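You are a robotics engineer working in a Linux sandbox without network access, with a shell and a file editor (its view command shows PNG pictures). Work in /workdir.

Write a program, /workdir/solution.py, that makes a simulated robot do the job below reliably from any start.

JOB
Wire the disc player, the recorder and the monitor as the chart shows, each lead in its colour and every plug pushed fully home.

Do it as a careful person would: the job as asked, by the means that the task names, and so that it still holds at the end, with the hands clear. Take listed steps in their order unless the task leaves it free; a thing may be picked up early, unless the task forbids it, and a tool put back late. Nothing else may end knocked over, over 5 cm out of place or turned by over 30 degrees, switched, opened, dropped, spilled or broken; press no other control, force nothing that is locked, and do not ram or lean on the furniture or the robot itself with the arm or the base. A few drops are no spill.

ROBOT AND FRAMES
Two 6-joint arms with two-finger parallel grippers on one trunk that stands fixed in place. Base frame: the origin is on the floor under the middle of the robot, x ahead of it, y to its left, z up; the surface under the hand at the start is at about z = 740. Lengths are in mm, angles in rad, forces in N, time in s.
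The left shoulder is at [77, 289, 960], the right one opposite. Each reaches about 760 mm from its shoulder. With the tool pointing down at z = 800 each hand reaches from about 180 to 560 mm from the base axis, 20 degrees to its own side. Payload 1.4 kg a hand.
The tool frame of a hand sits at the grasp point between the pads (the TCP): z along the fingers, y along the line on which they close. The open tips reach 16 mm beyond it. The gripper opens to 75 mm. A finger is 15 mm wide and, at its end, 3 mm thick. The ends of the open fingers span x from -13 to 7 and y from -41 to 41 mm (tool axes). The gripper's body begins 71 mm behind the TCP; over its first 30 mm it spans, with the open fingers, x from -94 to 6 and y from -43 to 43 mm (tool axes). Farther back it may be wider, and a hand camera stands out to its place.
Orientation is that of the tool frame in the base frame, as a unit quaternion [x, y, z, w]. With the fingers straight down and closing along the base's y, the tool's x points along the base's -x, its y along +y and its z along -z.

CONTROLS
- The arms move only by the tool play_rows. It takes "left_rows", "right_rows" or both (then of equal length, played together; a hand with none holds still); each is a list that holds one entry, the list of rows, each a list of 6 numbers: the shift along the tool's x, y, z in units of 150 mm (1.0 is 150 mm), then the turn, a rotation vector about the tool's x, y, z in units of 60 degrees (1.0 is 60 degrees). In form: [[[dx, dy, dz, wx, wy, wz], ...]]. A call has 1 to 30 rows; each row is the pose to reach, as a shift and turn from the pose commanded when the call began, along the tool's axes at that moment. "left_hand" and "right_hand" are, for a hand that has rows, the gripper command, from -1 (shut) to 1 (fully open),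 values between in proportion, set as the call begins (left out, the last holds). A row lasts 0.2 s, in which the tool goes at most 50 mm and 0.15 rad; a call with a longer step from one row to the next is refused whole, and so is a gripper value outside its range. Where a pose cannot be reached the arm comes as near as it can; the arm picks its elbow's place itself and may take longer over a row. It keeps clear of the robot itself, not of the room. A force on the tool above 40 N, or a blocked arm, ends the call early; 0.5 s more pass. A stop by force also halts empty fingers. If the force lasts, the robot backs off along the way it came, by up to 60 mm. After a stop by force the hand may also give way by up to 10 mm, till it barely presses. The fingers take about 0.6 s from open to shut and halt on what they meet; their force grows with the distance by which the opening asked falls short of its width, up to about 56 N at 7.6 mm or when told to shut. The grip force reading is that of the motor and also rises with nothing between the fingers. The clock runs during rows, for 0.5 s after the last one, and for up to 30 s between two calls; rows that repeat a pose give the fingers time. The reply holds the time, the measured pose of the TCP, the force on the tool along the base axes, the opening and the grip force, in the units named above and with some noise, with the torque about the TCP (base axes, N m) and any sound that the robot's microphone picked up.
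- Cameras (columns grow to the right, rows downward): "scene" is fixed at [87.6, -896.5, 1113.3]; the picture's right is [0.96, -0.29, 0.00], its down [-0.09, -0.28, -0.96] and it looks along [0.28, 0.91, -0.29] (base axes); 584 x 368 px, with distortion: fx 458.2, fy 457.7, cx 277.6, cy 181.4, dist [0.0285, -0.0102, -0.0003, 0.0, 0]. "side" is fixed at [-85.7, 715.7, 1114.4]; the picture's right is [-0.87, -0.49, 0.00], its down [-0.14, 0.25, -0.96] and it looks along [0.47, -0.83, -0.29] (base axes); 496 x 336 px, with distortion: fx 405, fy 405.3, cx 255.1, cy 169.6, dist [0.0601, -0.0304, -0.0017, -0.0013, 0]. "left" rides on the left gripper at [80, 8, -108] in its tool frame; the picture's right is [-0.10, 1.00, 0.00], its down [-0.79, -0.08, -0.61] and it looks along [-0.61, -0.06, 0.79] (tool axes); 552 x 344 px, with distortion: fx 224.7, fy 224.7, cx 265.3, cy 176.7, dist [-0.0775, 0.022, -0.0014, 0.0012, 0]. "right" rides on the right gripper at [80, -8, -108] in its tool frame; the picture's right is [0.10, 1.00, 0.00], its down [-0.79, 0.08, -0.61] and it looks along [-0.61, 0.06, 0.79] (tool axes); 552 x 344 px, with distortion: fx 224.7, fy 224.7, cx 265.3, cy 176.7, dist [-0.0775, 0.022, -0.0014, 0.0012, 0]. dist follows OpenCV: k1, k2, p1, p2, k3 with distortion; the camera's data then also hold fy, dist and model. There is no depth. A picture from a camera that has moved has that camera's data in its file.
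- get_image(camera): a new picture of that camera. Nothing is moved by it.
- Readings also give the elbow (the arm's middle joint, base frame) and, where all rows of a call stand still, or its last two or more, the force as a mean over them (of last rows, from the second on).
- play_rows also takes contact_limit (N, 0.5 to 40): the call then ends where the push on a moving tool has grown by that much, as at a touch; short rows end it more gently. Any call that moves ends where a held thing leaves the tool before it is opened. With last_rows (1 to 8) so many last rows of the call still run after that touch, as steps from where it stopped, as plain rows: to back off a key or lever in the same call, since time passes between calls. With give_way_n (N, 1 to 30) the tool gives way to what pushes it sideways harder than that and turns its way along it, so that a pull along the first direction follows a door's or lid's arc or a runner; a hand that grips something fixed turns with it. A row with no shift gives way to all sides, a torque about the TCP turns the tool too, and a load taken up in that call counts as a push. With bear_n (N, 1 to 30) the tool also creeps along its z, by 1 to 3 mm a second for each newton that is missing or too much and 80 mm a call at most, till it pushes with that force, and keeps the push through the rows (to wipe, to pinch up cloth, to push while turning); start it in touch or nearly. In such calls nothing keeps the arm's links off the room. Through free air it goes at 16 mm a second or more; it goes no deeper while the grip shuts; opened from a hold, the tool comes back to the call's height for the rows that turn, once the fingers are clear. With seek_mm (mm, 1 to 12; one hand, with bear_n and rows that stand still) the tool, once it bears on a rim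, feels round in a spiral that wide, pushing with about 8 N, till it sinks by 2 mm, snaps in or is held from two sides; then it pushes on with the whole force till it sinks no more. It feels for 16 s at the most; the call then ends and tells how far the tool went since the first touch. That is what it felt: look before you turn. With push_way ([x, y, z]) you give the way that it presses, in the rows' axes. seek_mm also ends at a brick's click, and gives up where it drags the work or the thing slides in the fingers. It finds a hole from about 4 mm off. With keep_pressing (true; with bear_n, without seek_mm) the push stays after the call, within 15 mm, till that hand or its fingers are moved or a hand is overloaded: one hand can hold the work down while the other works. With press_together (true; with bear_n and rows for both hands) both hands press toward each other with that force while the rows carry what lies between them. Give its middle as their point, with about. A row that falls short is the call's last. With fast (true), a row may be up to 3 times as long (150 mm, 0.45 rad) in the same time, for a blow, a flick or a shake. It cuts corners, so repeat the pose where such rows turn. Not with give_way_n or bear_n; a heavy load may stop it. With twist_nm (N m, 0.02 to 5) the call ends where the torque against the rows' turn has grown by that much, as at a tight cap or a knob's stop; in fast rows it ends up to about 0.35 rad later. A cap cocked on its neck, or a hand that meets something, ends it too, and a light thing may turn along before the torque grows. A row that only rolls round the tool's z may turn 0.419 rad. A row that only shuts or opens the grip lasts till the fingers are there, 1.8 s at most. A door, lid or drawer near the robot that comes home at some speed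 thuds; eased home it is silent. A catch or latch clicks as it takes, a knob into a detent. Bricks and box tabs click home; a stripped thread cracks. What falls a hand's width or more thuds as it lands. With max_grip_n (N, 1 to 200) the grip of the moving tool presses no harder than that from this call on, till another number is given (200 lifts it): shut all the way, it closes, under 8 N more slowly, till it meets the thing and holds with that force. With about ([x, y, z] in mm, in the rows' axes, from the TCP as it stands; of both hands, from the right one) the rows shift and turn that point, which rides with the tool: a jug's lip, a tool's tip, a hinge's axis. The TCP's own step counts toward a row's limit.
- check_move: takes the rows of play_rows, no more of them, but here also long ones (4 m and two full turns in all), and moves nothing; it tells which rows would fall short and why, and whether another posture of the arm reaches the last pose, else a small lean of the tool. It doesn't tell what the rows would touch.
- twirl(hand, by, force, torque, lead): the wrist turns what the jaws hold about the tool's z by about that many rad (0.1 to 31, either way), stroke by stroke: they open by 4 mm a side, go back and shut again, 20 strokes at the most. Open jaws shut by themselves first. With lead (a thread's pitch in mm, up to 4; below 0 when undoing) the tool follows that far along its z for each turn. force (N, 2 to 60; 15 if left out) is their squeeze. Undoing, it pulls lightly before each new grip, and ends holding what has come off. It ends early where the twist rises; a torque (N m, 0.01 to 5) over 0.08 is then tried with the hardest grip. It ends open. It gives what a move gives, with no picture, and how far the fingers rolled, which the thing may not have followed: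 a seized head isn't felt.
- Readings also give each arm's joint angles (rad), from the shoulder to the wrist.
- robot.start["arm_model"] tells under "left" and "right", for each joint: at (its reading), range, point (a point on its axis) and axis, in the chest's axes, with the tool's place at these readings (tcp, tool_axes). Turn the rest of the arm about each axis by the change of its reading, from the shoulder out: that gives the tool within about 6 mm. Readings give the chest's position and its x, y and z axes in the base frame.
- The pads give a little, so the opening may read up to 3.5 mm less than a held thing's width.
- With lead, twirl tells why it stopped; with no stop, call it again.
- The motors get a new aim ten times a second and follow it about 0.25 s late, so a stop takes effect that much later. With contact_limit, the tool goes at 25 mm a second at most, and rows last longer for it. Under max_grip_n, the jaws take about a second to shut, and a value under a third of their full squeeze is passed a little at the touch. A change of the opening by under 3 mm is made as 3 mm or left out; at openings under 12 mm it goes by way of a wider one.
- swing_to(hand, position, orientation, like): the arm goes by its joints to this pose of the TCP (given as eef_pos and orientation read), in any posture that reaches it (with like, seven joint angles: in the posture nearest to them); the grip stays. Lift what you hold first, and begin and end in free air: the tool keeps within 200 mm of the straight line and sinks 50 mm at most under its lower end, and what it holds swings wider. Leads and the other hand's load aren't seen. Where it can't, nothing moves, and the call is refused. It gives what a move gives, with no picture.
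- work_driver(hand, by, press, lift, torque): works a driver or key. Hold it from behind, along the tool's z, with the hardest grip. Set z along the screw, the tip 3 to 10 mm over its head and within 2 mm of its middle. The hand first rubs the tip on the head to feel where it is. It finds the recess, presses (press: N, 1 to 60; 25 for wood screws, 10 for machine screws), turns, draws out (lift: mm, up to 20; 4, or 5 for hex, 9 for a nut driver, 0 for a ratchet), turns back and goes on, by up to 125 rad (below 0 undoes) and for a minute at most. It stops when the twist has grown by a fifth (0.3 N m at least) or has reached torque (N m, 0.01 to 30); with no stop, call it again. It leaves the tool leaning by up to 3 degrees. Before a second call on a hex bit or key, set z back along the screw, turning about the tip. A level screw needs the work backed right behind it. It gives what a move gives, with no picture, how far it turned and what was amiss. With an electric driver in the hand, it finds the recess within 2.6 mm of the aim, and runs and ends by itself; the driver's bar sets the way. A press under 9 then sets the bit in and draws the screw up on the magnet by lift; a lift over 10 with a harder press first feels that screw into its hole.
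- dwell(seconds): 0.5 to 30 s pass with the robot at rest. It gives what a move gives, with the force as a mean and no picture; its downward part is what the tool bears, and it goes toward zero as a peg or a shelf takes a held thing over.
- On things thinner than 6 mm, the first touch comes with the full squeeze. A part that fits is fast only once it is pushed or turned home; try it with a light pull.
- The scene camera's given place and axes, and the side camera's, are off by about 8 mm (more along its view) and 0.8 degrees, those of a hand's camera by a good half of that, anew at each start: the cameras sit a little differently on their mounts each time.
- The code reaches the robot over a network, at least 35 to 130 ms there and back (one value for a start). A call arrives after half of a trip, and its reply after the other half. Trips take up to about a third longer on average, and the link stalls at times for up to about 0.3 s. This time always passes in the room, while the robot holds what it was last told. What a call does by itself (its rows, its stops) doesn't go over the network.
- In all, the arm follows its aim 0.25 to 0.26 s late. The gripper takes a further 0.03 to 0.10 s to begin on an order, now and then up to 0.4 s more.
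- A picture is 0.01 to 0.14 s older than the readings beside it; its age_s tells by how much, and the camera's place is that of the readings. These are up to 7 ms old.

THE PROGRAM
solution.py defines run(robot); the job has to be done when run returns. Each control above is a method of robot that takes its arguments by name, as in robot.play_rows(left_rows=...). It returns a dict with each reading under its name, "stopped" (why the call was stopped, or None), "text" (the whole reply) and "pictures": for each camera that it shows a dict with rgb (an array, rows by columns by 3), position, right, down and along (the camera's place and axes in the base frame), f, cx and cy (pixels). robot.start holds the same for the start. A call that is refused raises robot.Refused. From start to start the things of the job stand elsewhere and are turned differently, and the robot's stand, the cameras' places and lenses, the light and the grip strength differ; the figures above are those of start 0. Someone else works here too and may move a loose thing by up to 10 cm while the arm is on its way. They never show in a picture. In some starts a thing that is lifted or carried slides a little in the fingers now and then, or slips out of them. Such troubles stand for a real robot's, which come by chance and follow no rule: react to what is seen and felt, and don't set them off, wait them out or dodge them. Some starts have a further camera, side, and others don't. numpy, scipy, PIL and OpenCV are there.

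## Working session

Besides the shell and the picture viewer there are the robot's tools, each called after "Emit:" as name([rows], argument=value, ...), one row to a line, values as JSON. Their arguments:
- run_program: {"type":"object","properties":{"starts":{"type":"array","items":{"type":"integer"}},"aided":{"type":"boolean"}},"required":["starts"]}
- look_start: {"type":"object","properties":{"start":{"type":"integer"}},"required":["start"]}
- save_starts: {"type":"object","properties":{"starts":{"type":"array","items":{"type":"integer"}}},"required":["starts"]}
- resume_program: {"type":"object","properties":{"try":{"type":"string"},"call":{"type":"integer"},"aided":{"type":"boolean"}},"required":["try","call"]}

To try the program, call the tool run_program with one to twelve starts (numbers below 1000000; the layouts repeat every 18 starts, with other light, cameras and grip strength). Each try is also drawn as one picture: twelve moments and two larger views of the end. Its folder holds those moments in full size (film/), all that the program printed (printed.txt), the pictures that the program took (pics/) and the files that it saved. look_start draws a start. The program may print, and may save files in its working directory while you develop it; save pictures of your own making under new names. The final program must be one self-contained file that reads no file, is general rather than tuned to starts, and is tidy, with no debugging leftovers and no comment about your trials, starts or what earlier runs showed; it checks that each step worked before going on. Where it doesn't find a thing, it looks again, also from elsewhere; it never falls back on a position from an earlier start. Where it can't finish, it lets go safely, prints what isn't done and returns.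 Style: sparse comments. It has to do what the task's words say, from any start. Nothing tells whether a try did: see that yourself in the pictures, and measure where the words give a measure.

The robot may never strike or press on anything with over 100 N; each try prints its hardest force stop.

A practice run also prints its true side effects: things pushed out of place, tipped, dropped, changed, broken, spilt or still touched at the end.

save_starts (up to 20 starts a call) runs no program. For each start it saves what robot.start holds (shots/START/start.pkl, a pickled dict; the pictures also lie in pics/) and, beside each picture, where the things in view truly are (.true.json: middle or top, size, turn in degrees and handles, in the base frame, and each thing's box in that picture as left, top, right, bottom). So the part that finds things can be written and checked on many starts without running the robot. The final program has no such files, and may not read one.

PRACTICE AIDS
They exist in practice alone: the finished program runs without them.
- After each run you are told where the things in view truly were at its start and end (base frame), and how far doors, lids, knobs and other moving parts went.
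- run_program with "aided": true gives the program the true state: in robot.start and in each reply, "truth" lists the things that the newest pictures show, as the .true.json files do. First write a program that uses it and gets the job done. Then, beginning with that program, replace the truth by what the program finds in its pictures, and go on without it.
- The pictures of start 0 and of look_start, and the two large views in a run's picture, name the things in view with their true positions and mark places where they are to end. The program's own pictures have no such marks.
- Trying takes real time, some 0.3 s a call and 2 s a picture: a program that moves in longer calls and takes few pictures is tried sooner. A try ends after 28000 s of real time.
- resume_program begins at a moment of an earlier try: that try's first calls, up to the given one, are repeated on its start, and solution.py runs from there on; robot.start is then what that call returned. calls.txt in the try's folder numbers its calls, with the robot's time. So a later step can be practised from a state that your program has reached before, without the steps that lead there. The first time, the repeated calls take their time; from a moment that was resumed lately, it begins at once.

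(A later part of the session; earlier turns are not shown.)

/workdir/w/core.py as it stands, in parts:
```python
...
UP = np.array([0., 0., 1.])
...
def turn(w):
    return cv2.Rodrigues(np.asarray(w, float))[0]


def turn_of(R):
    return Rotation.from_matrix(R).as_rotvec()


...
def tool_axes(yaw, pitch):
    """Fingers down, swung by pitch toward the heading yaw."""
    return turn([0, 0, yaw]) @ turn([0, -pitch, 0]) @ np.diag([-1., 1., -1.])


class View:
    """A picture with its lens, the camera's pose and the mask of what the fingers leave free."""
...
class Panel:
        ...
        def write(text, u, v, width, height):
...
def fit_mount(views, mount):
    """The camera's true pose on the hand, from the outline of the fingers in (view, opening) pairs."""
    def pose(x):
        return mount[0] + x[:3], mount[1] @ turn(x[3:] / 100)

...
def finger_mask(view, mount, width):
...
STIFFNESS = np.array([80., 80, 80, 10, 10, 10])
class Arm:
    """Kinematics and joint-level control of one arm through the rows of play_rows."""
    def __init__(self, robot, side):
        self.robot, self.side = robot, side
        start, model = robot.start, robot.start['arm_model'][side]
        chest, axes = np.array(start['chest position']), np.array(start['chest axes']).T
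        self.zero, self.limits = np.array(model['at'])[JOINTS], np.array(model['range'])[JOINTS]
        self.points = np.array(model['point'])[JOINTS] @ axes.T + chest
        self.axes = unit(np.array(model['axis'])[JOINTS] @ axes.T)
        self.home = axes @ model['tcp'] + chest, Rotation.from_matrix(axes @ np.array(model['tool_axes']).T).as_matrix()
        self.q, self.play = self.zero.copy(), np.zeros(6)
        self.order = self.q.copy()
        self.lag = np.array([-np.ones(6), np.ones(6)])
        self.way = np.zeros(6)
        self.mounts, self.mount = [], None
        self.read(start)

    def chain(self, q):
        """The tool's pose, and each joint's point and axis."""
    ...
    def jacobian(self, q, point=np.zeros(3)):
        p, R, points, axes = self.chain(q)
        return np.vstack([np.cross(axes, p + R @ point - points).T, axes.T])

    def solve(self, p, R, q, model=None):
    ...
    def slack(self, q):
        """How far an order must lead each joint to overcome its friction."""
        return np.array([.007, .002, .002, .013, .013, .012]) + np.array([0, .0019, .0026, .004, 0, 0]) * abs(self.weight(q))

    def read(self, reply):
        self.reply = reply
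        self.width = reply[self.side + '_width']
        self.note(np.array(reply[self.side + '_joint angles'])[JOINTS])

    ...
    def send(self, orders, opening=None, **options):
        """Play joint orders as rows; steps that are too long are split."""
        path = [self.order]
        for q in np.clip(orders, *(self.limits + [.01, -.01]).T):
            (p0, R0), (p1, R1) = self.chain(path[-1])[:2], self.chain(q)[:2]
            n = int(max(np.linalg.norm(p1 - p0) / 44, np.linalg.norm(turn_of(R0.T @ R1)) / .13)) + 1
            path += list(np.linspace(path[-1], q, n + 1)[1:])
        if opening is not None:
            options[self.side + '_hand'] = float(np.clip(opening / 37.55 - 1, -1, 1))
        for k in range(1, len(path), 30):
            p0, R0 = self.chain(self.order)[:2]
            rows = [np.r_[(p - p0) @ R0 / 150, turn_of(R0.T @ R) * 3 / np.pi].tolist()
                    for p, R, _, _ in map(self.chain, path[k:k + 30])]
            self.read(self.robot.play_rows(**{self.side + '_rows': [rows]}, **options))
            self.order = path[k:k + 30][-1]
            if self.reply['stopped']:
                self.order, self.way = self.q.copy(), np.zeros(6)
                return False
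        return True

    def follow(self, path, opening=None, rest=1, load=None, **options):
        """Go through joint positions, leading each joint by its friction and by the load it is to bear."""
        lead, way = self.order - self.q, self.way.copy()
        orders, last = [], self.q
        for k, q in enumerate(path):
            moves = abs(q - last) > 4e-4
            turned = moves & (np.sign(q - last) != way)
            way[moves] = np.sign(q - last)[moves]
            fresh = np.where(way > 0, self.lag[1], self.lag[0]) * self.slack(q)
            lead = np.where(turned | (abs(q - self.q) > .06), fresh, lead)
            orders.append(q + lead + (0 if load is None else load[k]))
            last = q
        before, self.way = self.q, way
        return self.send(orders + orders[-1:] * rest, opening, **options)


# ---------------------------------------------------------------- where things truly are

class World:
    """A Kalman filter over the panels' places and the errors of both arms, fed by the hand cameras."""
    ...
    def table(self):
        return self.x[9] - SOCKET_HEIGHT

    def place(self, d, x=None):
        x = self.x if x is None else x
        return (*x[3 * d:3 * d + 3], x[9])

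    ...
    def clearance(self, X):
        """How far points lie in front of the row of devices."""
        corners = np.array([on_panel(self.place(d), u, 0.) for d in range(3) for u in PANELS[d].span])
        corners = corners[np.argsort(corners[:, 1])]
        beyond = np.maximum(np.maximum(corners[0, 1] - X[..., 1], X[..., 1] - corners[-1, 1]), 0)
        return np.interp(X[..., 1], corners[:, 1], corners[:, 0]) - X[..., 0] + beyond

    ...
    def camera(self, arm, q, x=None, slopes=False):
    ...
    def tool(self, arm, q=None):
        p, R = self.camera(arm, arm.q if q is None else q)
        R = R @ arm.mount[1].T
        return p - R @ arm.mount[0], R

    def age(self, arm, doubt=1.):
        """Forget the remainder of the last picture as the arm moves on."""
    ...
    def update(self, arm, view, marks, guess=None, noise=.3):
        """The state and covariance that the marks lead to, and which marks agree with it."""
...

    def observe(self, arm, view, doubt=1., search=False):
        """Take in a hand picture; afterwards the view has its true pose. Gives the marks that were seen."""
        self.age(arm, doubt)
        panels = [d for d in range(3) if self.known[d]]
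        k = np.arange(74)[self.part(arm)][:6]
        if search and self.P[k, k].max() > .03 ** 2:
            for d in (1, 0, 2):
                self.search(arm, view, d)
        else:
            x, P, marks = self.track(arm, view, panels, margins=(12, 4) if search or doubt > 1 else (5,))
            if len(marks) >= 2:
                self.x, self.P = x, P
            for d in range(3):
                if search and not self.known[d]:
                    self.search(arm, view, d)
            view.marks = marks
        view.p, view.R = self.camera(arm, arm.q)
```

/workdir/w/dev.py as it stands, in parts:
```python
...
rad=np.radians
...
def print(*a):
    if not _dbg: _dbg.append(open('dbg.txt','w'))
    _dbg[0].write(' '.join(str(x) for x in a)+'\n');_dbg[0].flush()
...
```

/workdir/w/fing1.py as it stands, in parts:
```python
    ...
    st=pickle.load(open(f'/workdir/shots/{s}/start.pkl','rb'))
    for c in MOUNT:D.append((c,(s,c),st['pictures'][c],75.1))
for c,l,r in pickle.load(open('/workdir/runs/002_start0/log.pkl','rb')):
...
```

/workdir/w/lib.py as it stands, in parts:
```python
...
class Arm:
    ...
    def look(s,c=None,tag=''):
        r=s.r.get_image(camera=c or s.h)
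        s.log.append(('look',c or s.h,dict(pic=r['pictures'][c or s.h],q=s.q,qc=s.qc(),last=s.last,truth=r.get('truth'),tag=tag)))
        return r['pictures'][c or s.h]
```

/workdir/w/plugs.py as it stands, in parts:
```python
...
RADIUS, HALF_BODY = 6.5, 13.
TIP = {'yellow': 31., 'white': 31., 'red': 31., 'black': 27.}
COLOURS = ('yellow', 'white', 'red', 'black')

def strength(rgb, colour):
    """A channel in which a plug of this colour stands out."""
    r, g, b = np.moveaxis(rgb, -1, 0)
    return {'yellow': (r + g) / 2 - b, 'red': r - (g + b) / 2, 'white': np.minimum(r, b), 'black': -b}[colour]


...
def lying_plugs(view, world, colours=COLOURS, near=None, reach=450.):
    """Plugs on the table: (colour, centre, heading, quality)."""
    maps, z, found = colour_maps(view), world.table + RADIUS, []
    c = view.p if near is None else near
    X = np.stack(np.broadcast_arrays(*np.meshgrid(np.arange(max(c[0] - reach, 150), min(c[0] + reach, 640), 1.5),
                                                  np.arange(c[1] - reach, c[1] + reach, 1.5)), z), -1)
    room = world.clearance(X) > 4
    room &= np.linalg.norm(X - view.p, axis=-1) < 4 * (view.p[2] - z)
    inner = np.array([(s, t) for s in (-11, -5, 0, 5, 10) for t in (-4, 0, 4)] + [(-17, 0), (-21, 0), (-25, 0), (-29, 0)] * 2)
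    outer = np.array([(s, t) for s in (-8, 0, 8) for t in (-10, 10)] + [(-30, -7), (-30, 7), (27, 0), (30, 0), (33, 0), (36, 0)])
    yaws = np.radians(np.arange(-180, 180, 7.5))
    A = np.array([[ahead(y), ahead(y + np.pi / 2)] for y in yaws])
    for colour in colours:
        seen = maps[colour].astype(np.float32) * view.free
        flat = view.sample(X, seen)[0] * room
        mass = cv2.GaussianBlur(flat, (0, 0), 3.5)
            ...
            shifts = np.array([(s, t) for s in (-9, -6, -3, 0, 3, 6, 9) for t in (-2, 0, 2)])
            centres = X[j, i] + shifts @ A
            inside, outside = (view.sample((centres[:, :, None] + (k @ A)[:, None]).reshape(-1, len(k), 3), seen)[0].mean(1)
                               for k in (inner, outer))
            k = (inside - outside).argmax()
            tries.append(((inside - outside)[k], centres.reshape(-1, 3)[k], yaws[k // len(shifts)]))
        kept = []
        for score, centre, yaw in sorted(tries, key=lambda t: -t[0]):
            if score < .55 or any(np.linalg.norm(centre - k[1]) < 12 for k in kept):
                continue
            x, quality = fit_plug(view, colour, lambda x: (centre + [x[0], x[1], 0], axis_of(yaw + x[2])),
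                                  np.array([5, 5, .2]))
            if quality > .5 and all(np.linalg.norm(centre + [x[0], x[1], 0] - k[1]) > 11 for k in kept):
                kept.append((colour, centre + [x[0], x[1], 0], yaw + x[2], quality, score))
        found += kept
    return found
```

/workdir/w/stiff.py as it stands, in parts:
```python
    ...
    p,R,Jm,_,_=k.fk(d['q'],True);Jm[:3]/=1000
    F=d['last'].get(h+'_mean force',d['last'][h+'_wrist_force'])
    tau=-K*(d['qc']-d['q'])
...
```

```bash
cd /workdir/w; python - <<'E'
s=open('core.py').read()
a=s.index('    def follow(self');b=s.index('# ---------------------------------------------------------------- where things truly are')
s=s[:a]+'''    def lead(self, q, way):
        return np.where(way > 0, self.lag[1], self.lag[0]) * self.slack(q)

    def follow(self, path, opening=None, rest=1, learn=True, **options):
        """Go through joint positions, leading each joint by its friction, which is learnt in free air."""
        lead, way, last, orders = self.order - self.q, np.zeros(6), self.q, []
        for q in path:
            moves = abs(q - last) > 6e-4
            way[moves] = np.sign(q - last)[moves]
            last = np.where(moves, q, last)
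            orders.append(q + np.where(way == 0, lead, self.lead(q, way)))
        done = self.send(orders + orders[-1:] * rest, opening, **options)
        if done and learn:
            felt = (self.order - self.q) / self.slack(self.q)
            for k, s in enumerate((-1, 1)):
                self.lag[k] += .6 * (way == s) * (s * np.clip(s * felt, 0, 2.5) - self.lag[k])
        return done

    def reaches(self, p, R, model=None):
        """The margin, in rad, by which the arm can take this pose."""
        heading = np.arctan2(*(p - self.points[0])[1::-1]) * -self.axes[0, 2] * -1
        q = self.solve(p, R, np.array([heading, .6, 1.2, .4, 1.57, 0]), model)
        if np.linalg.norm((model or self.chain)(q)[0] - p) > 1:
            return -1.
        return min((q - self.limits[:, 0]).min(), (self.limits[:, 1] - [0, 0, .45, 0, 0, 0] - q).min())


'''+s[b:]
s=s.replace("        self.way = np.zeros(6)\n","").replace("self.order, self.way = self.q.copy(), np.zeros(6)","self.order = self.q.copy()")
s=s.replace("heading = np.arctan2(*(p - self.points[0])[1::-1]) * -self.axes[0, 2] * -1","heading = np.arctan2(*(p - self.points[0])[1::-1]) * self.axes[0, 2]")
open('core.py','w').write(s)
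E
cat > t4.py <<'E'
from dev import *
from builtins import print
class Rb: pass
r=Rb();r.start=pickle.load(open('/workdir/shots/1/start.pkl','rb'))
for side,s in(('left',1),('right',-1)):
  a=Arm(r,side)
  for yaw,pitch in((0,28),(90,28),(-90,28)):
    print('yaw',yaw,'pitch',pitch,' y=',list(range(550,-300,-75)))
    for x in (570,500,430,360,290):
        print(x,' '.join('%6.2f'%a.reaches(np.array([x,y*s,760.]),tool_axes(rad(yaw*s),rad(pitch))) for y in range(550,-300,-75)))
a=Arm(r,'left');t=time.time()
for k in range(100): a.chain(a.q)
print(time.time()-t)
E
python t4.py
```

```text
yaw 0 pitch 28  y= [550, 475, 400, 325, 250, 175, 100, 25, -50, -125, -200, -275]
570   0.91   1.06   1.14   1.11   1.12   1.12   1.02   0.77  -1.00  -1.00  -1.00  -1.00
500   1.15   0.91   0.77   0.70   0.72   0.81   0.98   1.11   0.86  -1.00  -1.00  -1.00
430   0.81   0.58   0.43   0.36   0.38   0.47   0.65   0.90   1.04   0.72  -1.00  -1.00
360   0.54   0.31   0.14   0.06   0.08   0.19   0.38   0.64   0.97   0.87  -1.00  -1.00
290   0.34   0.08  -0.12  -0.22  -0.20  -0.06   0.16   0.44   0.78   0.92   0.54  -1.00
yaw 90 pitch 28  y= [550, 475, 400, 325, 250, 175, 100, 25, -50, -125, -200, -275]
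570  -1.00   0.52   0.51   0.41   0.23  -1.00  -1.00  -1.00  -1.00  -1.00  -1.00  -1.00
500   0.86   0.82   0.64   0.45   0.26   0.09  -0.06  -1.00  -1.00  -1.00  -1.00  -1.00
430   0.93   0.78   0.67   0.44   0.22   0.02  -0.14  -0.28  -1.00  -1.00  -1.00  -1.00
360   0.59   0.44   0.37   0.39   0.16  -0.07  -0.25  -0.38  -0.48  -1.00  -1.00  -1.00
290   0.32   0.15   0.07   0.09   0.07  -0.19  -0.38  -0.51  -0.60  -1.00  -1.00  -1.00
yaw -90 pitch 28  y= [550, 475, 400, 325, 250, 175, 100, 25, -50, -125, -200, -275]
570  -1.00  -1.00  -1.00   0.31   0.45   0.52   0.50  -1.00  -1.00  -1.00  -1.00  -1.00
500  -1.00  -0.02   0.14   0.32   0.52   0.71   0.87   0.84   0.70  -1.00  -1.00  -1.00
430  -0.24  -0.09   0.09   0.29   0.52   0.73   0.82   1.00   1.01   0.83  -1.00  -1.00
360  -0.34  -0.19   0.00   0.25   0.38   0.39   0.49   0.66   0.92   1.08   0.69  -1.00
290  -0.47  -0.32  -0.11   0.16   0.07   0.08   0.20   0.39   0.66   0.99   1.00  -1.00
yaw 0 pitch 28  y= [550, 475, 400, 325, 250, 175, 100, 25, -50, -125, -200, -275]
570   0.91   1.06   1.14   1.11   1.12   1.12   1.02   0.77  -1.00  -1.00  -1.00  -1.00
500   1.15   0.91   0.77   0.70   0.72   0.81   0.98   1.11   0.86  -1.00  -1.00  -1.00
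430   0.81   0.58   0.43   0.36   0.38   0.47   0.65   0.90   1.04   0.73  -1.00  -1.00
360   0.54   0.31   0.14   0.06   0.08   0.19   0.38   0.64   0.97   0.87  -1.00  -1.00
290   0.34   0.08  -0.12  -0.22  -0.20  -0.06   0.16   0.44   0.78   0.92   0.55  -1.00
yaw 90 pitch 28  y= [550, 475, 400, 325, 250, 175, 100, 25, -50, -125, -200, -275]
570  -1.00   0.52   0.51   0.41   0.23  -1.00  -1.00  -1.00  -1.00  -1.00  -1.00  -1.00
500   0.86   0.83   0.64   0.45   0.26   0.09  -0.06  -1.00  -1.00  -1.00  -1.00  -1.00
430   0.93   0.78   0.67   0.45   0.22   0.02  -0.14  -0.28  -1.00  -1.00  -1.00  -1.00
360   0.60   0.44   0.37   0.39   0.16  -0.07  -0.25  -0.38  -0.48  -1.00  -1.00  -1.00
290   0.32   0.15   0.07   0.09   0.08  -0.19  -0.38  -0.51  -0.60  -1.00  -1.00  -1.00
yaw -90 pitch 28  y= [550, 475, 400, 325, 250, 175, 100, 25, -50, -125, -200, -275]
570  -1.00  -1.00  -1.00   0.31   0.45   0.52   0.50  -1.00  -1.00  -1.00  -1.00  -1.00
500  -1.00  -0.02   0.14   0.32   0.52   0.71   0.87   0.84   0.70  -1.00  -1.00  -1.00
430  -0.24  -0.09   0.09   0.29   0.52   0.73   0.82   1.00   1.01   0.83  -1.00  -1.00
360  -0.34  -0.19   0.00   0.25   0.38   0.39   0.48   0.66   0.92   1.08   0.70  -1.00
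290  -0.47  -0.32  -0.11   0.16   0.07   0.08   0.20   0.39   0.66   0.99   1.00  -1.00
0.005963802337646484
```

```bash
cd /workdir/w; python - <<'E'
s=open('core.py').read()
s=s.replace("return min((q - self.limits[:, 0]).min(), (self.limits[:, 1] - [0, 0, .45, 0, 0, 0] - q).min())","return min((q - self.limits[:, 0] - [0, 0, .45, 0, 0, 0]).min(), (self.limits[:, 1] - q).min())")
s=s.replace('''    def observe(self, arm, view, doubt=1., search=False):
        """Take in a hand picture; afterwards the view has its true pose. Gives the marks that were seen."""
        self.age(arm, doubt)
''','''    def loosen(self, d, by):
        """Allow for device d having slid."""
        k = np.arange(3 * d, 3 * d + 3)
        self.P[k, k] += (by * np.array([1, .5, .003])) ** 2

    def observe(self, arm, view, doubt=1., search=False):
        """Take in a hand picture; afterwards the view has its true pose and the marks that were seen."""
        self.age(arm, doubt)
        view.marks = []
''')
open('core.py','w').write(s)
E
cat > job.py <<'E'
from plugs import *
from scipy.optimize import linear_sum_assignment

# ---------------------------------------------------------------- the job

CHART = [('red', (0, 'RIGHT OUT'), (1, 'RIGHT IN')),
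         ('white', (1, 'AUDIO OUT'), (2, 'AUDIO IN')),
         ('white', (0, 'LEFT OUT'), (1, 'LEFT IN')),
         ('yellow', (0, 'VIDEO OUT'), (1, 'VIDEO IN')),
         ('black', (1, 'ANT OUT'), (2, 'ANT IN')),
         ('yellow', (1, 'VIDEO OUT'), (2, 'VIDEO IN'))]
PITCH = np.radians(28)
OPEN = 26.
GRIP = np.array([.85, 0, 11.45])
AXIS = tool_axes(0, PITCH)[0]


class Failed(Exception):
    pass


class Lead:
    def __init__(self, colour, *sockets):
        self.colour, self.sockets = colour, sockets
        self.open = list(sockets)
        self.plugs = []


def merged(plugs):
    """One entry for each plug from several pictures, the best seen first."""
    out = []
    for plug in sorted(plugs, key=lambda p: -p.worth):
        same = [p for p in out if p.colour == plug.colour and np.linalg.norm(p.centre - plug.centre) < 20]
        if same:
            same[0].worth += plug.worth
        else:
            out.append(plug)
    return sorted(out, key=lambda p: -p.worth)


class Job:
    def __init__(self, robot):
        self.robot, self.world = robot, World()
        self.arms = [Arm(robot, side) for side in ('left', 'right')]
        self.leads = [Lead(*link) for link in CHART]
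        for arm in self.arms:
            view = View(robot.start['pictures'][arm.side])
            arm.mount, _ = fit_mount([(view, arm.width)], arm.told_mount(view, *arm.home))

    def note(self, *words):
        pass

    # ------------------------------------------------------------ seeing and moving

    def look(self, arm, **options):
        view = View(self.robot.get_image(camera=arm.side)['pictures'][arm.side])
        p, R = arm.told_mount(view, *arm.chain(arm.q)[:2])
        R = view.R @ R.T
        arm.note(arm.solve(view.p - R @ p, R, arm.q))
        view.free = finger_mask(view, arm.mount, arm.width)
        self.world.observe(arm, view, **options)
        return view

    def joints(self, arm, p, R, q=None):
        return arm.solve(p, R, arm.q if q is None else q, lambda q: self.world.tool(arm, q))

    def move(self, arm, poses, opening=None, step=36., **options):
        """Go straight through the true poses, slowing down at the end."""
        poses = [self.world.tool(arm)] + poses
        turns = [turn_of(a[1].T @ b[1]) for a, b in zip(poses, poses[1:])]
        ends = np.cumsum([0] + [max(np.linalg.norm(b[0] - a[0]), 330 * np.linalg.norm(w), 1e-3)
                                for a, b, w in zip(poses, poses[1:], turns)])
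        path, q, s = [], arm.q, 0.
        while s < ends[-1]:
            k = np.searchsorted(ends, s, 'right') - 1
            s = min(s + np.clip(.65 * (ends[-1] - s), 2.5, step), ends[k + 1])
            t = (s - ends[k]) / (ends[k + 1] - ends[k])
            q = self.joints(arm, poses[k][0] + t * (poses[k + 1][0] - poses[k][0]), poses[k][1] @ turn(turns[k] * t), q)
            path.append(q)
        return arm.follow(path, opening, **options)

    def travel(self, arm, p, R, opening=None, height=110., **options):
        """Up, across in front of the devices, and down to the pose."""
        self.make_room(arm, p)
        p0, R0 = self.world.tool(arm)
        p, z = np.array(p, float), self.world.table + height
        a, b = p0 + UP * max(z - p0[2], 0), p + UP * max(z - p[2], 0)
        poses = [(a, R0)]
        n = int(np.linalg.norm(b - a) / 40) + 1
        for t in np.arange(1, n + 1) / n:
            spot = a + (b - a) * t
            if t < 1 and all(self.world.known):
                spot[0] -= max(60 - self.world.clearance(spot + np.outer([-45, 0, 45], [0, 1, 0])).min(), 0)
            poses.append((spot, R0 @ turn(turn_of(R0.T @ R) * t)))
        return self.move(arm, poses + [(p, R)], opening, **options)

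    def make_room(self, arm, p):
        other = self.arms[arm is self.arms[0]]
        if other.sign * (self.world.tool(other)[0][1] - p[1]) < 330:
            self.park(other)

    def park(self, arm):
        if abs(self.world.tool(arm)[0] - [290, 400 * arm.sign, 930]).max() > 40:
            self.travel(arm, [290, 400 * arm.sign, 930], tool_axes(0, 0), 0)

    def survey(self):
        """Find the three panels, and with them the errors of both arms."""
        for arm in self.arms:
            for spot, yaw, pitch, opening in (([320, 40, 870], 0, 25, 75), ([330, 230, 860], 10, 25, 0),
                                              ([310, 400, 900], 0, 12, 75)):
                self.travel(arm, np.array(spot) * [1, arm.sign, 1], tool_axes(*np.radians([yaw * arm.sign, pitch])),
                            opening, rest=2)
                self.look(arm, search=True)
        if not all(self.world.known):
            raise Failed('a device was not found')

    def sight(self, colours, ys):
        """The plugs seen from above the table at these y."""
        found = []
        for y in ys:
            arm = self.arms[y < 0]
            self.travel(arm, [300, y, 920], tool_axes(0, 0), 0, rest=2)
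            found += lying_plugs(self.look(arm), self.world, colours)
        return merged(found)

    def find_leads(self):
        found = self.sight(COLOURS, (-400, -250, -90, 90, 250, 400))
        self.note('found', found)
        for colour in COLOURS:
            leads = sorted((lead for lead in self.leads if lead.colour == colour), key=lambda lead: lead.sockets[0][0])
            plugs = sorted([p for p in found if p.colour == colour][:2 * len(leads)], key=lambda p: -p.centre[1])
            if len(plugs) < 2 * len(leads):
                raise Failed('the %s plugs were not found' % colour)
            for k, lead in enumerate(leads):
                lead.plugs = plugs[2 * k:2 * k + 2]

    def refind(self, lead, around):
        """Look again for the lead's loose plugs, telling them from those of its twin."""
        twins = [p for other in self.leads if other is not lead and other.colour == lead.colour for p in other.plugs]
        found = []
        for offset in (0, 120, -120, 260, -260):
            found = merged(found + self.sight([lead.colour], [np.clip(around + offset, -450, 450)]))
            old = lead.plugs + twins
            cost = np.full((len(old), len(found) + len(old)), 120.)
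            cost[:len(lead.plugs)] = 60
            for i, j in itertools.product(range(len(old)), range(len(found))):
                gap = np.linalg.norm(old[i].centre - found[j].centre)
                cost[i, j] = (min(.2 * gap, 35) if i < len(lead.plugs) else gap) + 20 / (1 + 2 * found[j].worth)
            picks = linear_sum_assignment(cost)[1]
            self.note('refind', found, picks)
            if (picks[:len(lead.plugs)] < len(found)).all():
                for plug, j in zip(old, picks):
                    if j < len(found):
                        plug.centre, plug.yaw = found[j].centre, found[j].yaw
                return
        raise Failed('a %s plug was not found' % lead.colour)

    # ------------------------------------------------------------ taking a plug

    def grasp_pose(self, plug, lift=0.):
        R = tool_axes(plug.yaw, PITCH)
        return np.r_[plug.centre[:2], self.world.table + RADIUS + lift] - R @ GRIP, R

    def socket_pose(self, socket, tip, axis, depth, lift=0.):
        """The pose that sets the pin's tip so deep in the socket."""
        spot, way = self.world.socket(*socket)
        R = tool_axes(self.world.place(socket[0])[2], PITCH)
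        R = turn(np.cross(R @ axis, way)) @ R
        return spot + way * depth + UP * lift - R @ tip, R

    def take(self, arm, plug):
        """Grip the plug with the fingertips on the table. Gives its centre in the tool frame."""
        self.travel(arm, *self.grasp_pose(plug, 45), OPEN, rest=2)
        for lift, reach in ((14, 60), (0, 25)):
            view = self.look(arm)
            seen = lying_plugs(view, self.world, [plug.colour], plug.centre, reach)
            self.note('seen', seen)
            if not seen:
                return None
            best = min(seen, key=lambda p: np.linalg.norm(p.centre - plug.centre))
            plug.centre, plug.yaw = best.centre, best.yaw
            if lift:
                self.move(arm, [self.grasp_pose(plug, lift)], rest=2)
        self.move(arm, [self.grasp_pose(plug, -3)], step=6, learn=False)
        self.look(arm)
        arm.send([arm.order] * 4, 0)
        self.look(arm)
        if not 8 < arm.width < 14:
            return None
        p, R = self.world.tool(arm)
        return GRIP + AXIS * (AXIS @ ((plug.centre - p) @ R - GRIP))

    # ------------------------------------------------------------ plugging in

    def offset(self, arm, socket, tip):
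        """The pin's tip from the socket: depth, left, up."""
        (p, R), (spot, way) = self.world.tool(arm), self.world.socket(*socket)
        return np.array([way, np.cross(UP, way), UP]) @ (p + R @ tip - spot)

    def plug_in(self, arm, socket, tip, axis):
        self.travel(arm, *self.socket_pose(socket, tip, axis, -60), height=85., rest=2)
        self.look(arm)
        for depth in (-30, -14, -5):
            self.move(arm, [self.socket_pose(socket, tip, axis, depth)], step=8)
            self.look(arm)
            self.note('offset', self.offset(arm, socket, tip))
        start = self.world.socket(*socket)[0]
        for force in (0, 2, 4, 6, 8, 10, 12, 13, 14, 15, 16, 17, 18, 19, 20, 22, 24):
            depth = self.offset(arm, socket, tip)[0]
            q = self.joints(arm, *self.socket_pose(socket, tip, axis, depth + 3))
            way = np.sign(self.joints(arm, *self.socket_pose(socket, tip, axis, depth + 13)) - q)
            load = arm.jacobian(q, tip)[:3].T @ self.world.socket(*socket)[1] * force / 1000 / STIFFNESS
            arm.send([q + arm.lead(q, way) + load] * 2)
            self.world.loosen(socket[0], 2)
            self.look(arm, doubt=1.01)
            slid = (self.world.socket(*socket)[0] - start) @ self.world.socket(*socket)[1]
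            self.note('push', force, self.offset(arm, socket, tip), 'slid', round(slid, 1))
            if slid > 3 or (force >= 6 and depth < 0):
                break
        arm.send([(arm.q + arm.order) / 2, arm.q, arm.q])
        self.look(arm, doubt=2)
        self.note('relaxed', self.offset(arm, socket, tip))

    def let_go(self, arm):
        arm.send([arm.order] * 3, OPEN)
        self.look(arm)
        p, R = self.world.tool(arm)
        self.move(arm, [(p + UP * 20 - R @ AXIS * 3, R), (p + UP * 45 - R @ AXIS * 25, R)], rest=2)
        self.look(arm)

    def choose(self, lead):
        """The next plug, its socket, and the arm for both."""
        options = []
        for plug, socket, arm in itertools.product(lead.plugs, lead.open, self.arms):
            pose = self.socket_pose(socket, GRIP + AXIS * TIP[lead.colour], AXIS, 12)
            margin = min(arm.reaches(*pose), arm.reaches(*self.grasp_pose(plug)))
            cost = 1000 * (margin < .1) - 50 * min(margin, .7)
            if len(lead.open) == 2:
                mate, = [p for p in lead.plugs if p is not plug]
                cost += np.linalg.norm(mate.centre - pose[0])
                cost += 500 * ((plug.centre[1] > mate.centre[1]) != (socket == lead.sockets[0]))
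                cost += 200 * max((pose[0][1] - mate.centre[1]) * np.sign(mate.centre[1] - plug.centre[1]) + 30 > 0, 0)
            options.append((cost, plug, socket, arm))
        return min(options, key=lambda o: o[0])[1:]

    def wire(self, lead):
        for _ in range(5):
            if not lead.open:
                break
            ys = [p.centre[1] for p in lead.plugs] + [self.world.socket(*s)[0][1] for s in lead.sockets if s not in lead.open]
            self.refind(lead, np.mean(ys))
            plug, socket, arm = self.choose(lead)
            self.note('next', plug, socket, arm.side)
            centre = self.take(arm, plug)
            if centre is None:
                self.let_go(arm)
                continue
            self.note('held', centre, arm.width)
            p, R = self.world.tool(arm)
            self.move(arm, [(p + UP * 50 - R @ AXIS * 10, R)], rest=2)
            self.look(arm)
            self.plug_in(arm, socket, centre + AXIS * TIP[lead.colour], AXIS)
            self.let_go(arm)
            lead.open.remove(socket)
            lead.plugs.remove(plug)

    def work(self):
        self.survey()
        self.find_leads()
        for lead in self.leads:
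            try:
                self.wire(lead)
            except Failed as why:
                print(why)
        self.sight([], (250, 100, -100, -250))
        for arm in self.arms:
            self.park(arm)
E
python - <<'E'
s=open('core.py').read()
s=s.replace('''        self.robot, self.side = robot, side
''','''        self.robot, self.side, self.sign = robot, side, 1 if side == 'left' else -1
''')
s=s.replace('''    def read(self, reply):''','''    def told_mount(self, view, p, R):
        """The camera's pose on the hand as the robot believes it to be."""
        self.mounts.append(np.r_[(view.p - p) @ R, turn_of(R.T @ view.R)])
        mount = np.median(self.mounts, 0)
        return mount[:3], turn(mount[3:])

    def read(self, reply):''')
open('core.py','w').write(s)
s=open('plugs.py').read()
s=s.replace('''def strength(rgb, colour):''','''class Plug:
    def __init__(self, colour, centre, yaw, worth):
        self.colour, self.centre, self.yaw, self.worth = colour, centre, (yaw + np.pi) % (2 * np.pi) - np.pi, worth


def strength(rgb, colour):''')
s=s.replace("room &= np.linalg.norm(X - view.p, axis=-1) < 4 * (view.p[2] - z)","room &= np.linalg.norm(X - view.p, axis=-1) < 2.4 * (view.p[2] - z)")
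s=s.replace("any(np.linalg.norm(centre - k[1]) < 12 for k in kept)","any(np.linalg.norm(centre - k.centre) < 12 for k in kept)")
s=s.replace('''            if quality > .5 and all(np.linalg.norm(centre + [x[0], x[1], 0] - k[1]) > 11 for k in kept):
                kept.append((colour, centre + [x[0], x[1], 0], yaw + x[2], quality, score))
''','''            centre = centre + [x[0], x[1], 0]
            if quality > .5 and all(np.linalg.norm(centre - k.centre) > 11 for k in kept):
                steep = (view.p[2] - z) / np.linalg.norm(centre - view.p)
                kept.append(Plug(colour, centre, yaw + x[2], quality * score ** 3 * steep))
''')
open('plugs.py','w').write(s)
E
cat > dev.py <<'E'
import sys,time,pickle,traceback,builtins
sys.path.insert(0,'/workdir/w')
import job
from job import *
np.set_printoptions(precision=1,suppress=True,linewidth=200)
rad=np.radians
Plug.__repr__=lambda p:'<%s %.0f %.0f %.0f° w%.2f>'%(p.colour,p.centre[0],p.centre[1],np.degrees(p.yaw),p.worth)
_dbg=[]
def dbg(*a):
    if not _dbg: _dbg.append(open('dbg.txt','w'))
    _dbg[0].write(' '.join(str(x) for x in a)+'\n');_dbg[0].flush()
class Counted:
    def __init__(s,r,n=0): s.r=r;s.n=n;s.start=r.start;s.Refused=r.Refused;s.truth=None;s.moves=[]
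    def __getattr__(s,k):
        f=getattr(s.r,k)
        def g(**kw):
            s.n+=1;r=f(**kw)
            if k=='get_image': s.last=r
            extra=[l for l in r.get('text','').split('\n') if not l.startswith(('left','right','time','chest')) and k!='get_image']
            if extra or r.get('stopped'): dbg('   TEXT',s.n,r.get('stopped'),extra)
            return r
        return g
class Dev(Job):
    def __init__(s,robot):
        s.log=[];s.moves=[];s.t0=time.time();Job.__init__(s,Counted(robot))
    def note(s,*w): dbg('[%d #%d]'%(s.robot.n,len(s.log)-1),*w)
    def look(s,a,**kw):
        b=s.world.camera(a,a.q);v=Job.look(s,a,**kw);r=s.robot.last;f=sys._getframe(1).f_code.co_name
        pic=dict(r['pictures'][a.side]);pic['rgb']=cv2.imencode('.png',pic['rgb'])[1]
        jump=v.p+140*v.R[:,2]-b[0]-140*b[1][:,2]
        s.log.append(dict(side=a.side,tag=f,pic=pic,q=a.q,order=a.order,play=a.play,width=a.width,pose=(v.p,v.R),mount=a.mount,x=s.world.x.copy(),truth=r.get('truth'),tool=s.world.tool(a),n=s.robot.n,marks=len(v.marks),jump=jump,force=a.reply[a.side+'_wrist_force'],lead=getattr(s,'now',None)))
        if np.linalg.norm(jump)>4 or len(v.marks)<3: s.note('   look',f,a.side,len(v.marks),'jump',jump)
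        return v
    def move(s,a,poses,*x,**kw):
        q0=a.q;ok=Job.move(s,a,poses,*x,**kw);p,R=s.world.tool(a)
        s.moves.append(dict(side=a.side,q0=q0,q=a.q,order=a.order,target=s.joints(a,*poses[-1]),lag=a.lag.copy(),err=p-poses[-1][0],kw=kw,tag=sys._getframe(1).f_code.co_name,slack=a.slack(a.q)))
        if np.linalg.norm(p-poses[-1][0])>7: s.note('   move',a.side,poses[-1][0],'err',p-poses[-1][0])
        return ok
    def wire(s,lead):
        s.now=lead.colour;s.snap('lead%d'%s.leads.index(lead));s.note('==== lead',lead.colour,lead.sockets,'t %.0f'%(time.time()-s.t0));return Job.wire(s,lead)
    def snap(s,name):
        dbg('SNAP',name,'call',s.robot.n)
        for a in s.arms: a.robot=None
        pickle.dump({**{k:v for k,v in s.__dict__.items() if k not in('robot','log','moves')},'n':s.robot.n},open('snap_%s.pkl'%name,'wb'))
        for a in s.arms: a.robot=s.robot
    def save(s):
        pickle.dump(s.log,open('log.pkl','wb'));pickle.dump(s.moves,open('moves.pkl','wb'));dbg('END t %.0f calls %d'%(time.time()-s.t0,s.robot.n))
def resume(robot,run,name,cls=Dev):
    st=pickle.load(open('/workdir/runs/%s/snap_%s.pkl'%(run,name),'rb'))
    c=cls.__new__(cls);c.__dict__.update(st);c.robot=Counted(robot,st['n']);c.log=[];c.moves=[];c.t0=time.time()
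    for a in c.arms: a.robot=c.robot
    return c
E
cat > ../solution.py <<'E'
import sys
sys.path.insert(0,'/workdir/w')
from dev import *
def run(robot):
    c=Dev(robot)
    try: c.work()
    finally: c.save()
E
```

```text
(no output)
```

Emit:
run_program(starts=[0], aided=true)

```text
start 0: the program crashed; ended at 71 s after 26 calls; force stops 0; side effects: none; picture: runs/011_start0/film.png
truly, at the start (base frame, mm): yellow lead middle [302.0, 311.0, 743.0]; yellow plug middle [411.0, 338.0, 746.0], turned -97.0 degrees; yellow plug middle [401.0, 259.0, 746.0], turned -97.0 degrees; white lead middle [298.0, -35.0, 744.0]; white plug middle [397.0, -16.0, 746.0], turned -108.0 degrees; white plug middle [394.0, -103.0, 746.0], turned -107.0 degrees; red lead middle [313.0, 193.0, 743.0]; red plug middle [421.0, 224.0, 746.0], turned -95.0 degrees; red plug middle [414.0, 144.0, 746.0], turned -95.0 degrees; black lead middle [336.0, -97.0, 743.0]; black plug middle [440.0, -71.0, 746.0], turned -98.0 degrees; black plug middle [429.0, -151.0, 746.0], turned -98.0 degrees; yellow lead middle [332.0, -415.0, 743.0]; yellow plug middle [437.0, -374.0, 746.0], turned -90.0 degrees; yellow plug middle [437.0, -454.0, 746.0], turned -90.0 degrees; white lead middle [283.0, -183.0, 743.0]
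truly, at the end (base frame, mm): yellow lead middle [302.0, 311.0, 743.0]; yellow plug middle [411.0, 338.0, 746.0], turned -97.0 degrees; yellow plug middle [401.0, 259.0, 746.0], turned -97.0 degrees; white lead middle [298.0, -35.0, 744.0]; white plug middle [397.0, -16.0, 746.0], turned -108.0 degrees; white plug middle [394.0, -103.0, 746.0], turned -107.0 degrees; red lead middle [313.0, 193.0, 743.0]; red plug middle [421.0, 224.0, 746.0], turned -95.0 degrees; red plug middle [414.0, 144.0, 746.0], turned -95.0 degrees; black lead middle [336.0, -97.0, 743.0]; black plug middle [440.0, -71.0, 746.0], turned -98.0 degrees; black plug middle [429.0, -151.0, 746.0], turned -98.0 degrees; yellow lead middle [332.0, -415.0, 743.0]; yellow plug middle [437.0, -374.0, 746.0], turned -90.0 degrees; yellow plug middle [437.0, -454.0, 746.0], turned -90.0 degrees; white lead middle [283.0, -183.0, 743.0]
Traceback (most recent call last):
  File "solution.py", line 6, in run
    try: c.work()
         ~~~~~~^^
  File "/workdir/w/job.py", line 272, in work
    self.wire(lead)
    ~~~~~~~~~^^^^^^
  File "/workdir/w/dev.py", line 40, in wire
    s.now=lead.colour;s.snap('lead%d'%s.leads.index(lead));s.note('==== lead',lead.colour,lead.sockets,'t %.0f'%(time.time()-s.t0));return Job.wire(s,lead)
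                                                                                                                                           ~~~~~~~~^^^^^^^^
  File "/workdir/w/job.py", line 251, in wire
    self.refind(lead, np.mean(ys))
    ~~~~~~~~~~~^^^^^^^^^^^^^^^^^^^
  File "/workdir/w/job.py", line 142, in refind
    found = merged(found + self.sight([lead.colour], [np.clip(around + offset, -450, 450)]))
                           ~~~~~~~~~~^^^^^^^^^^^^^^^^^^^^^^^^^^^^^^^^^^^^^^^^^^^^^^^^^^^^^^
  File "/workdir/w/job.py", line 121, in sight
    arm = self.arms[y < 0]
          ~~~~~~~~~^^^^^^^
TypeError: list indices must be integers or slices, not numpy.bool
```

```bash
cd /workdir/w; sed -i 's/self.arms\[y < 0\]/self.arms[int(y < 0)]/' job.py; cat ../runs/011_start0/dbg.txt
```

```text
[3 #0]    look survey left 0 jump [ 9.9 -7.3 -0.9]
[5 #1]    look survey left 0 jump [-7.4 -2.7  1.1]
[9 #3]    look survey right 0 jump [4.6 2.3 4.7]
[26 #11] found [<red 411 141 -5° w2.71>, <white 393 -18 -16° w2.58>, <white 390 -105 -15° w2.47>, <yellow 399 256 -8° w2.17>, <white 387 -200 -32° w2.16>, <yellow 409 335 -7° w1.94>, <black 425 -152 -12° w1.90>, <white 346 -268 -33° w1.70>, <red 418 221 -7° w1.62>, <black 437 -73 -9° w1.58>, <yellow 431 -455 -0° w1.37>, <yellow 432 -375 -1° w1.04>, <black 192 -160 -97° w0.31>, <black 298 568 3° w0.27>, <black 255 655 173° w0.26>, <black 351 697 -180° w0.10>]
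SNAP lead0 call 26
[26 #11] ==== lead red ((0, 'RIGHT OUT'), (1, 'RIGHT IN')) t 54
END t 54 calls 26
```

Emit:
run_program(starts=[0], aided=true)

```text
start 0: the program ran to its end; ended at 662 s after 523 calls; force stops 1, the hardest at 40 N; side effects: none; picture: runs/012_start0/film.png
truly, at the start (base frame, mm): yellow lead middle [302.0, 311.0, 743.0]; yellow plug middle [411.0, 338.0, 746.0], turned -97.0 degrees; yellow plug middle [401.0, 259.0, 746.0], turned -97.0 degrees; white lead middle [298.0, -35.0, 744.0]; white plug middle [397.0, -16.0, 746.0], turned -108.0 degrees; white plug middle [394.0, -103.0, 746.0], turned -107.0 degrees; red lead middle [313.0, 193.0, 743.0]; red plug middle [421.0, 224.0, 746.0], turned -95.0 degrees; red plug middle [414.0, 144.0, 746.0], turned -95.0 degrees; black lead middle [336.0, -97.0, 743.0]; black plug middle [440.0, -71.0, 746.0], turned -98.0 degrees; black plug middle [429.0, -151.0, 746.0], turned -98.0 degrees; yellow lead middle [332.0, -415.0, 743.0]; yellow plug middle [437.0, -374.0, 746.0], turned -90.0 degrees; yellow plug middle [437.0, -454.0, 746.0], turned -90.0 degrees; white lead middle [283.0, -183.0, 743.0]
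truly, at the end (base frame, mm): yellow lead middle [391.0, 202.0, 762.0]; yellow plug middle [497.0, 284.0, 784.0], turned -80.0 degrees; yellow plug middle [479.0, 121.0, 784.0], turned -91.0 degrees; white lead middle [368.0, 96.0, 773.0]; white plug middle [393.0, 17.0, 747.0], turned -158.0 degrees; white plug middle [486.0, 80.0, 785.0], turned -90.0 degrees; red lead middle [402.0, 123.0, 764.0]; red plug middle [511.0, 205.0, 785.0], turned -80.0 degrees; red plug middle [486.0, 40.0, 785.0], turned -90.0 degrees; black lead middle [393.0, -227.0, 764.0]; black plug middle [484.0, -175.0, 785.0], turned -90.0 degrees; black plug middle [492.0, -281.0, 785.0], turned -93.0 degrees; yellow lead middle [431.0, -203.0, 779.0]; yellow plug middle [486.0, -90.0, 785.0], turned -89.0 degrees; yellow plug middle [497.0, -323.0, 785.0], turned -94.0 degrees; white lead middle [281.0, -181.0, 743.0]
```

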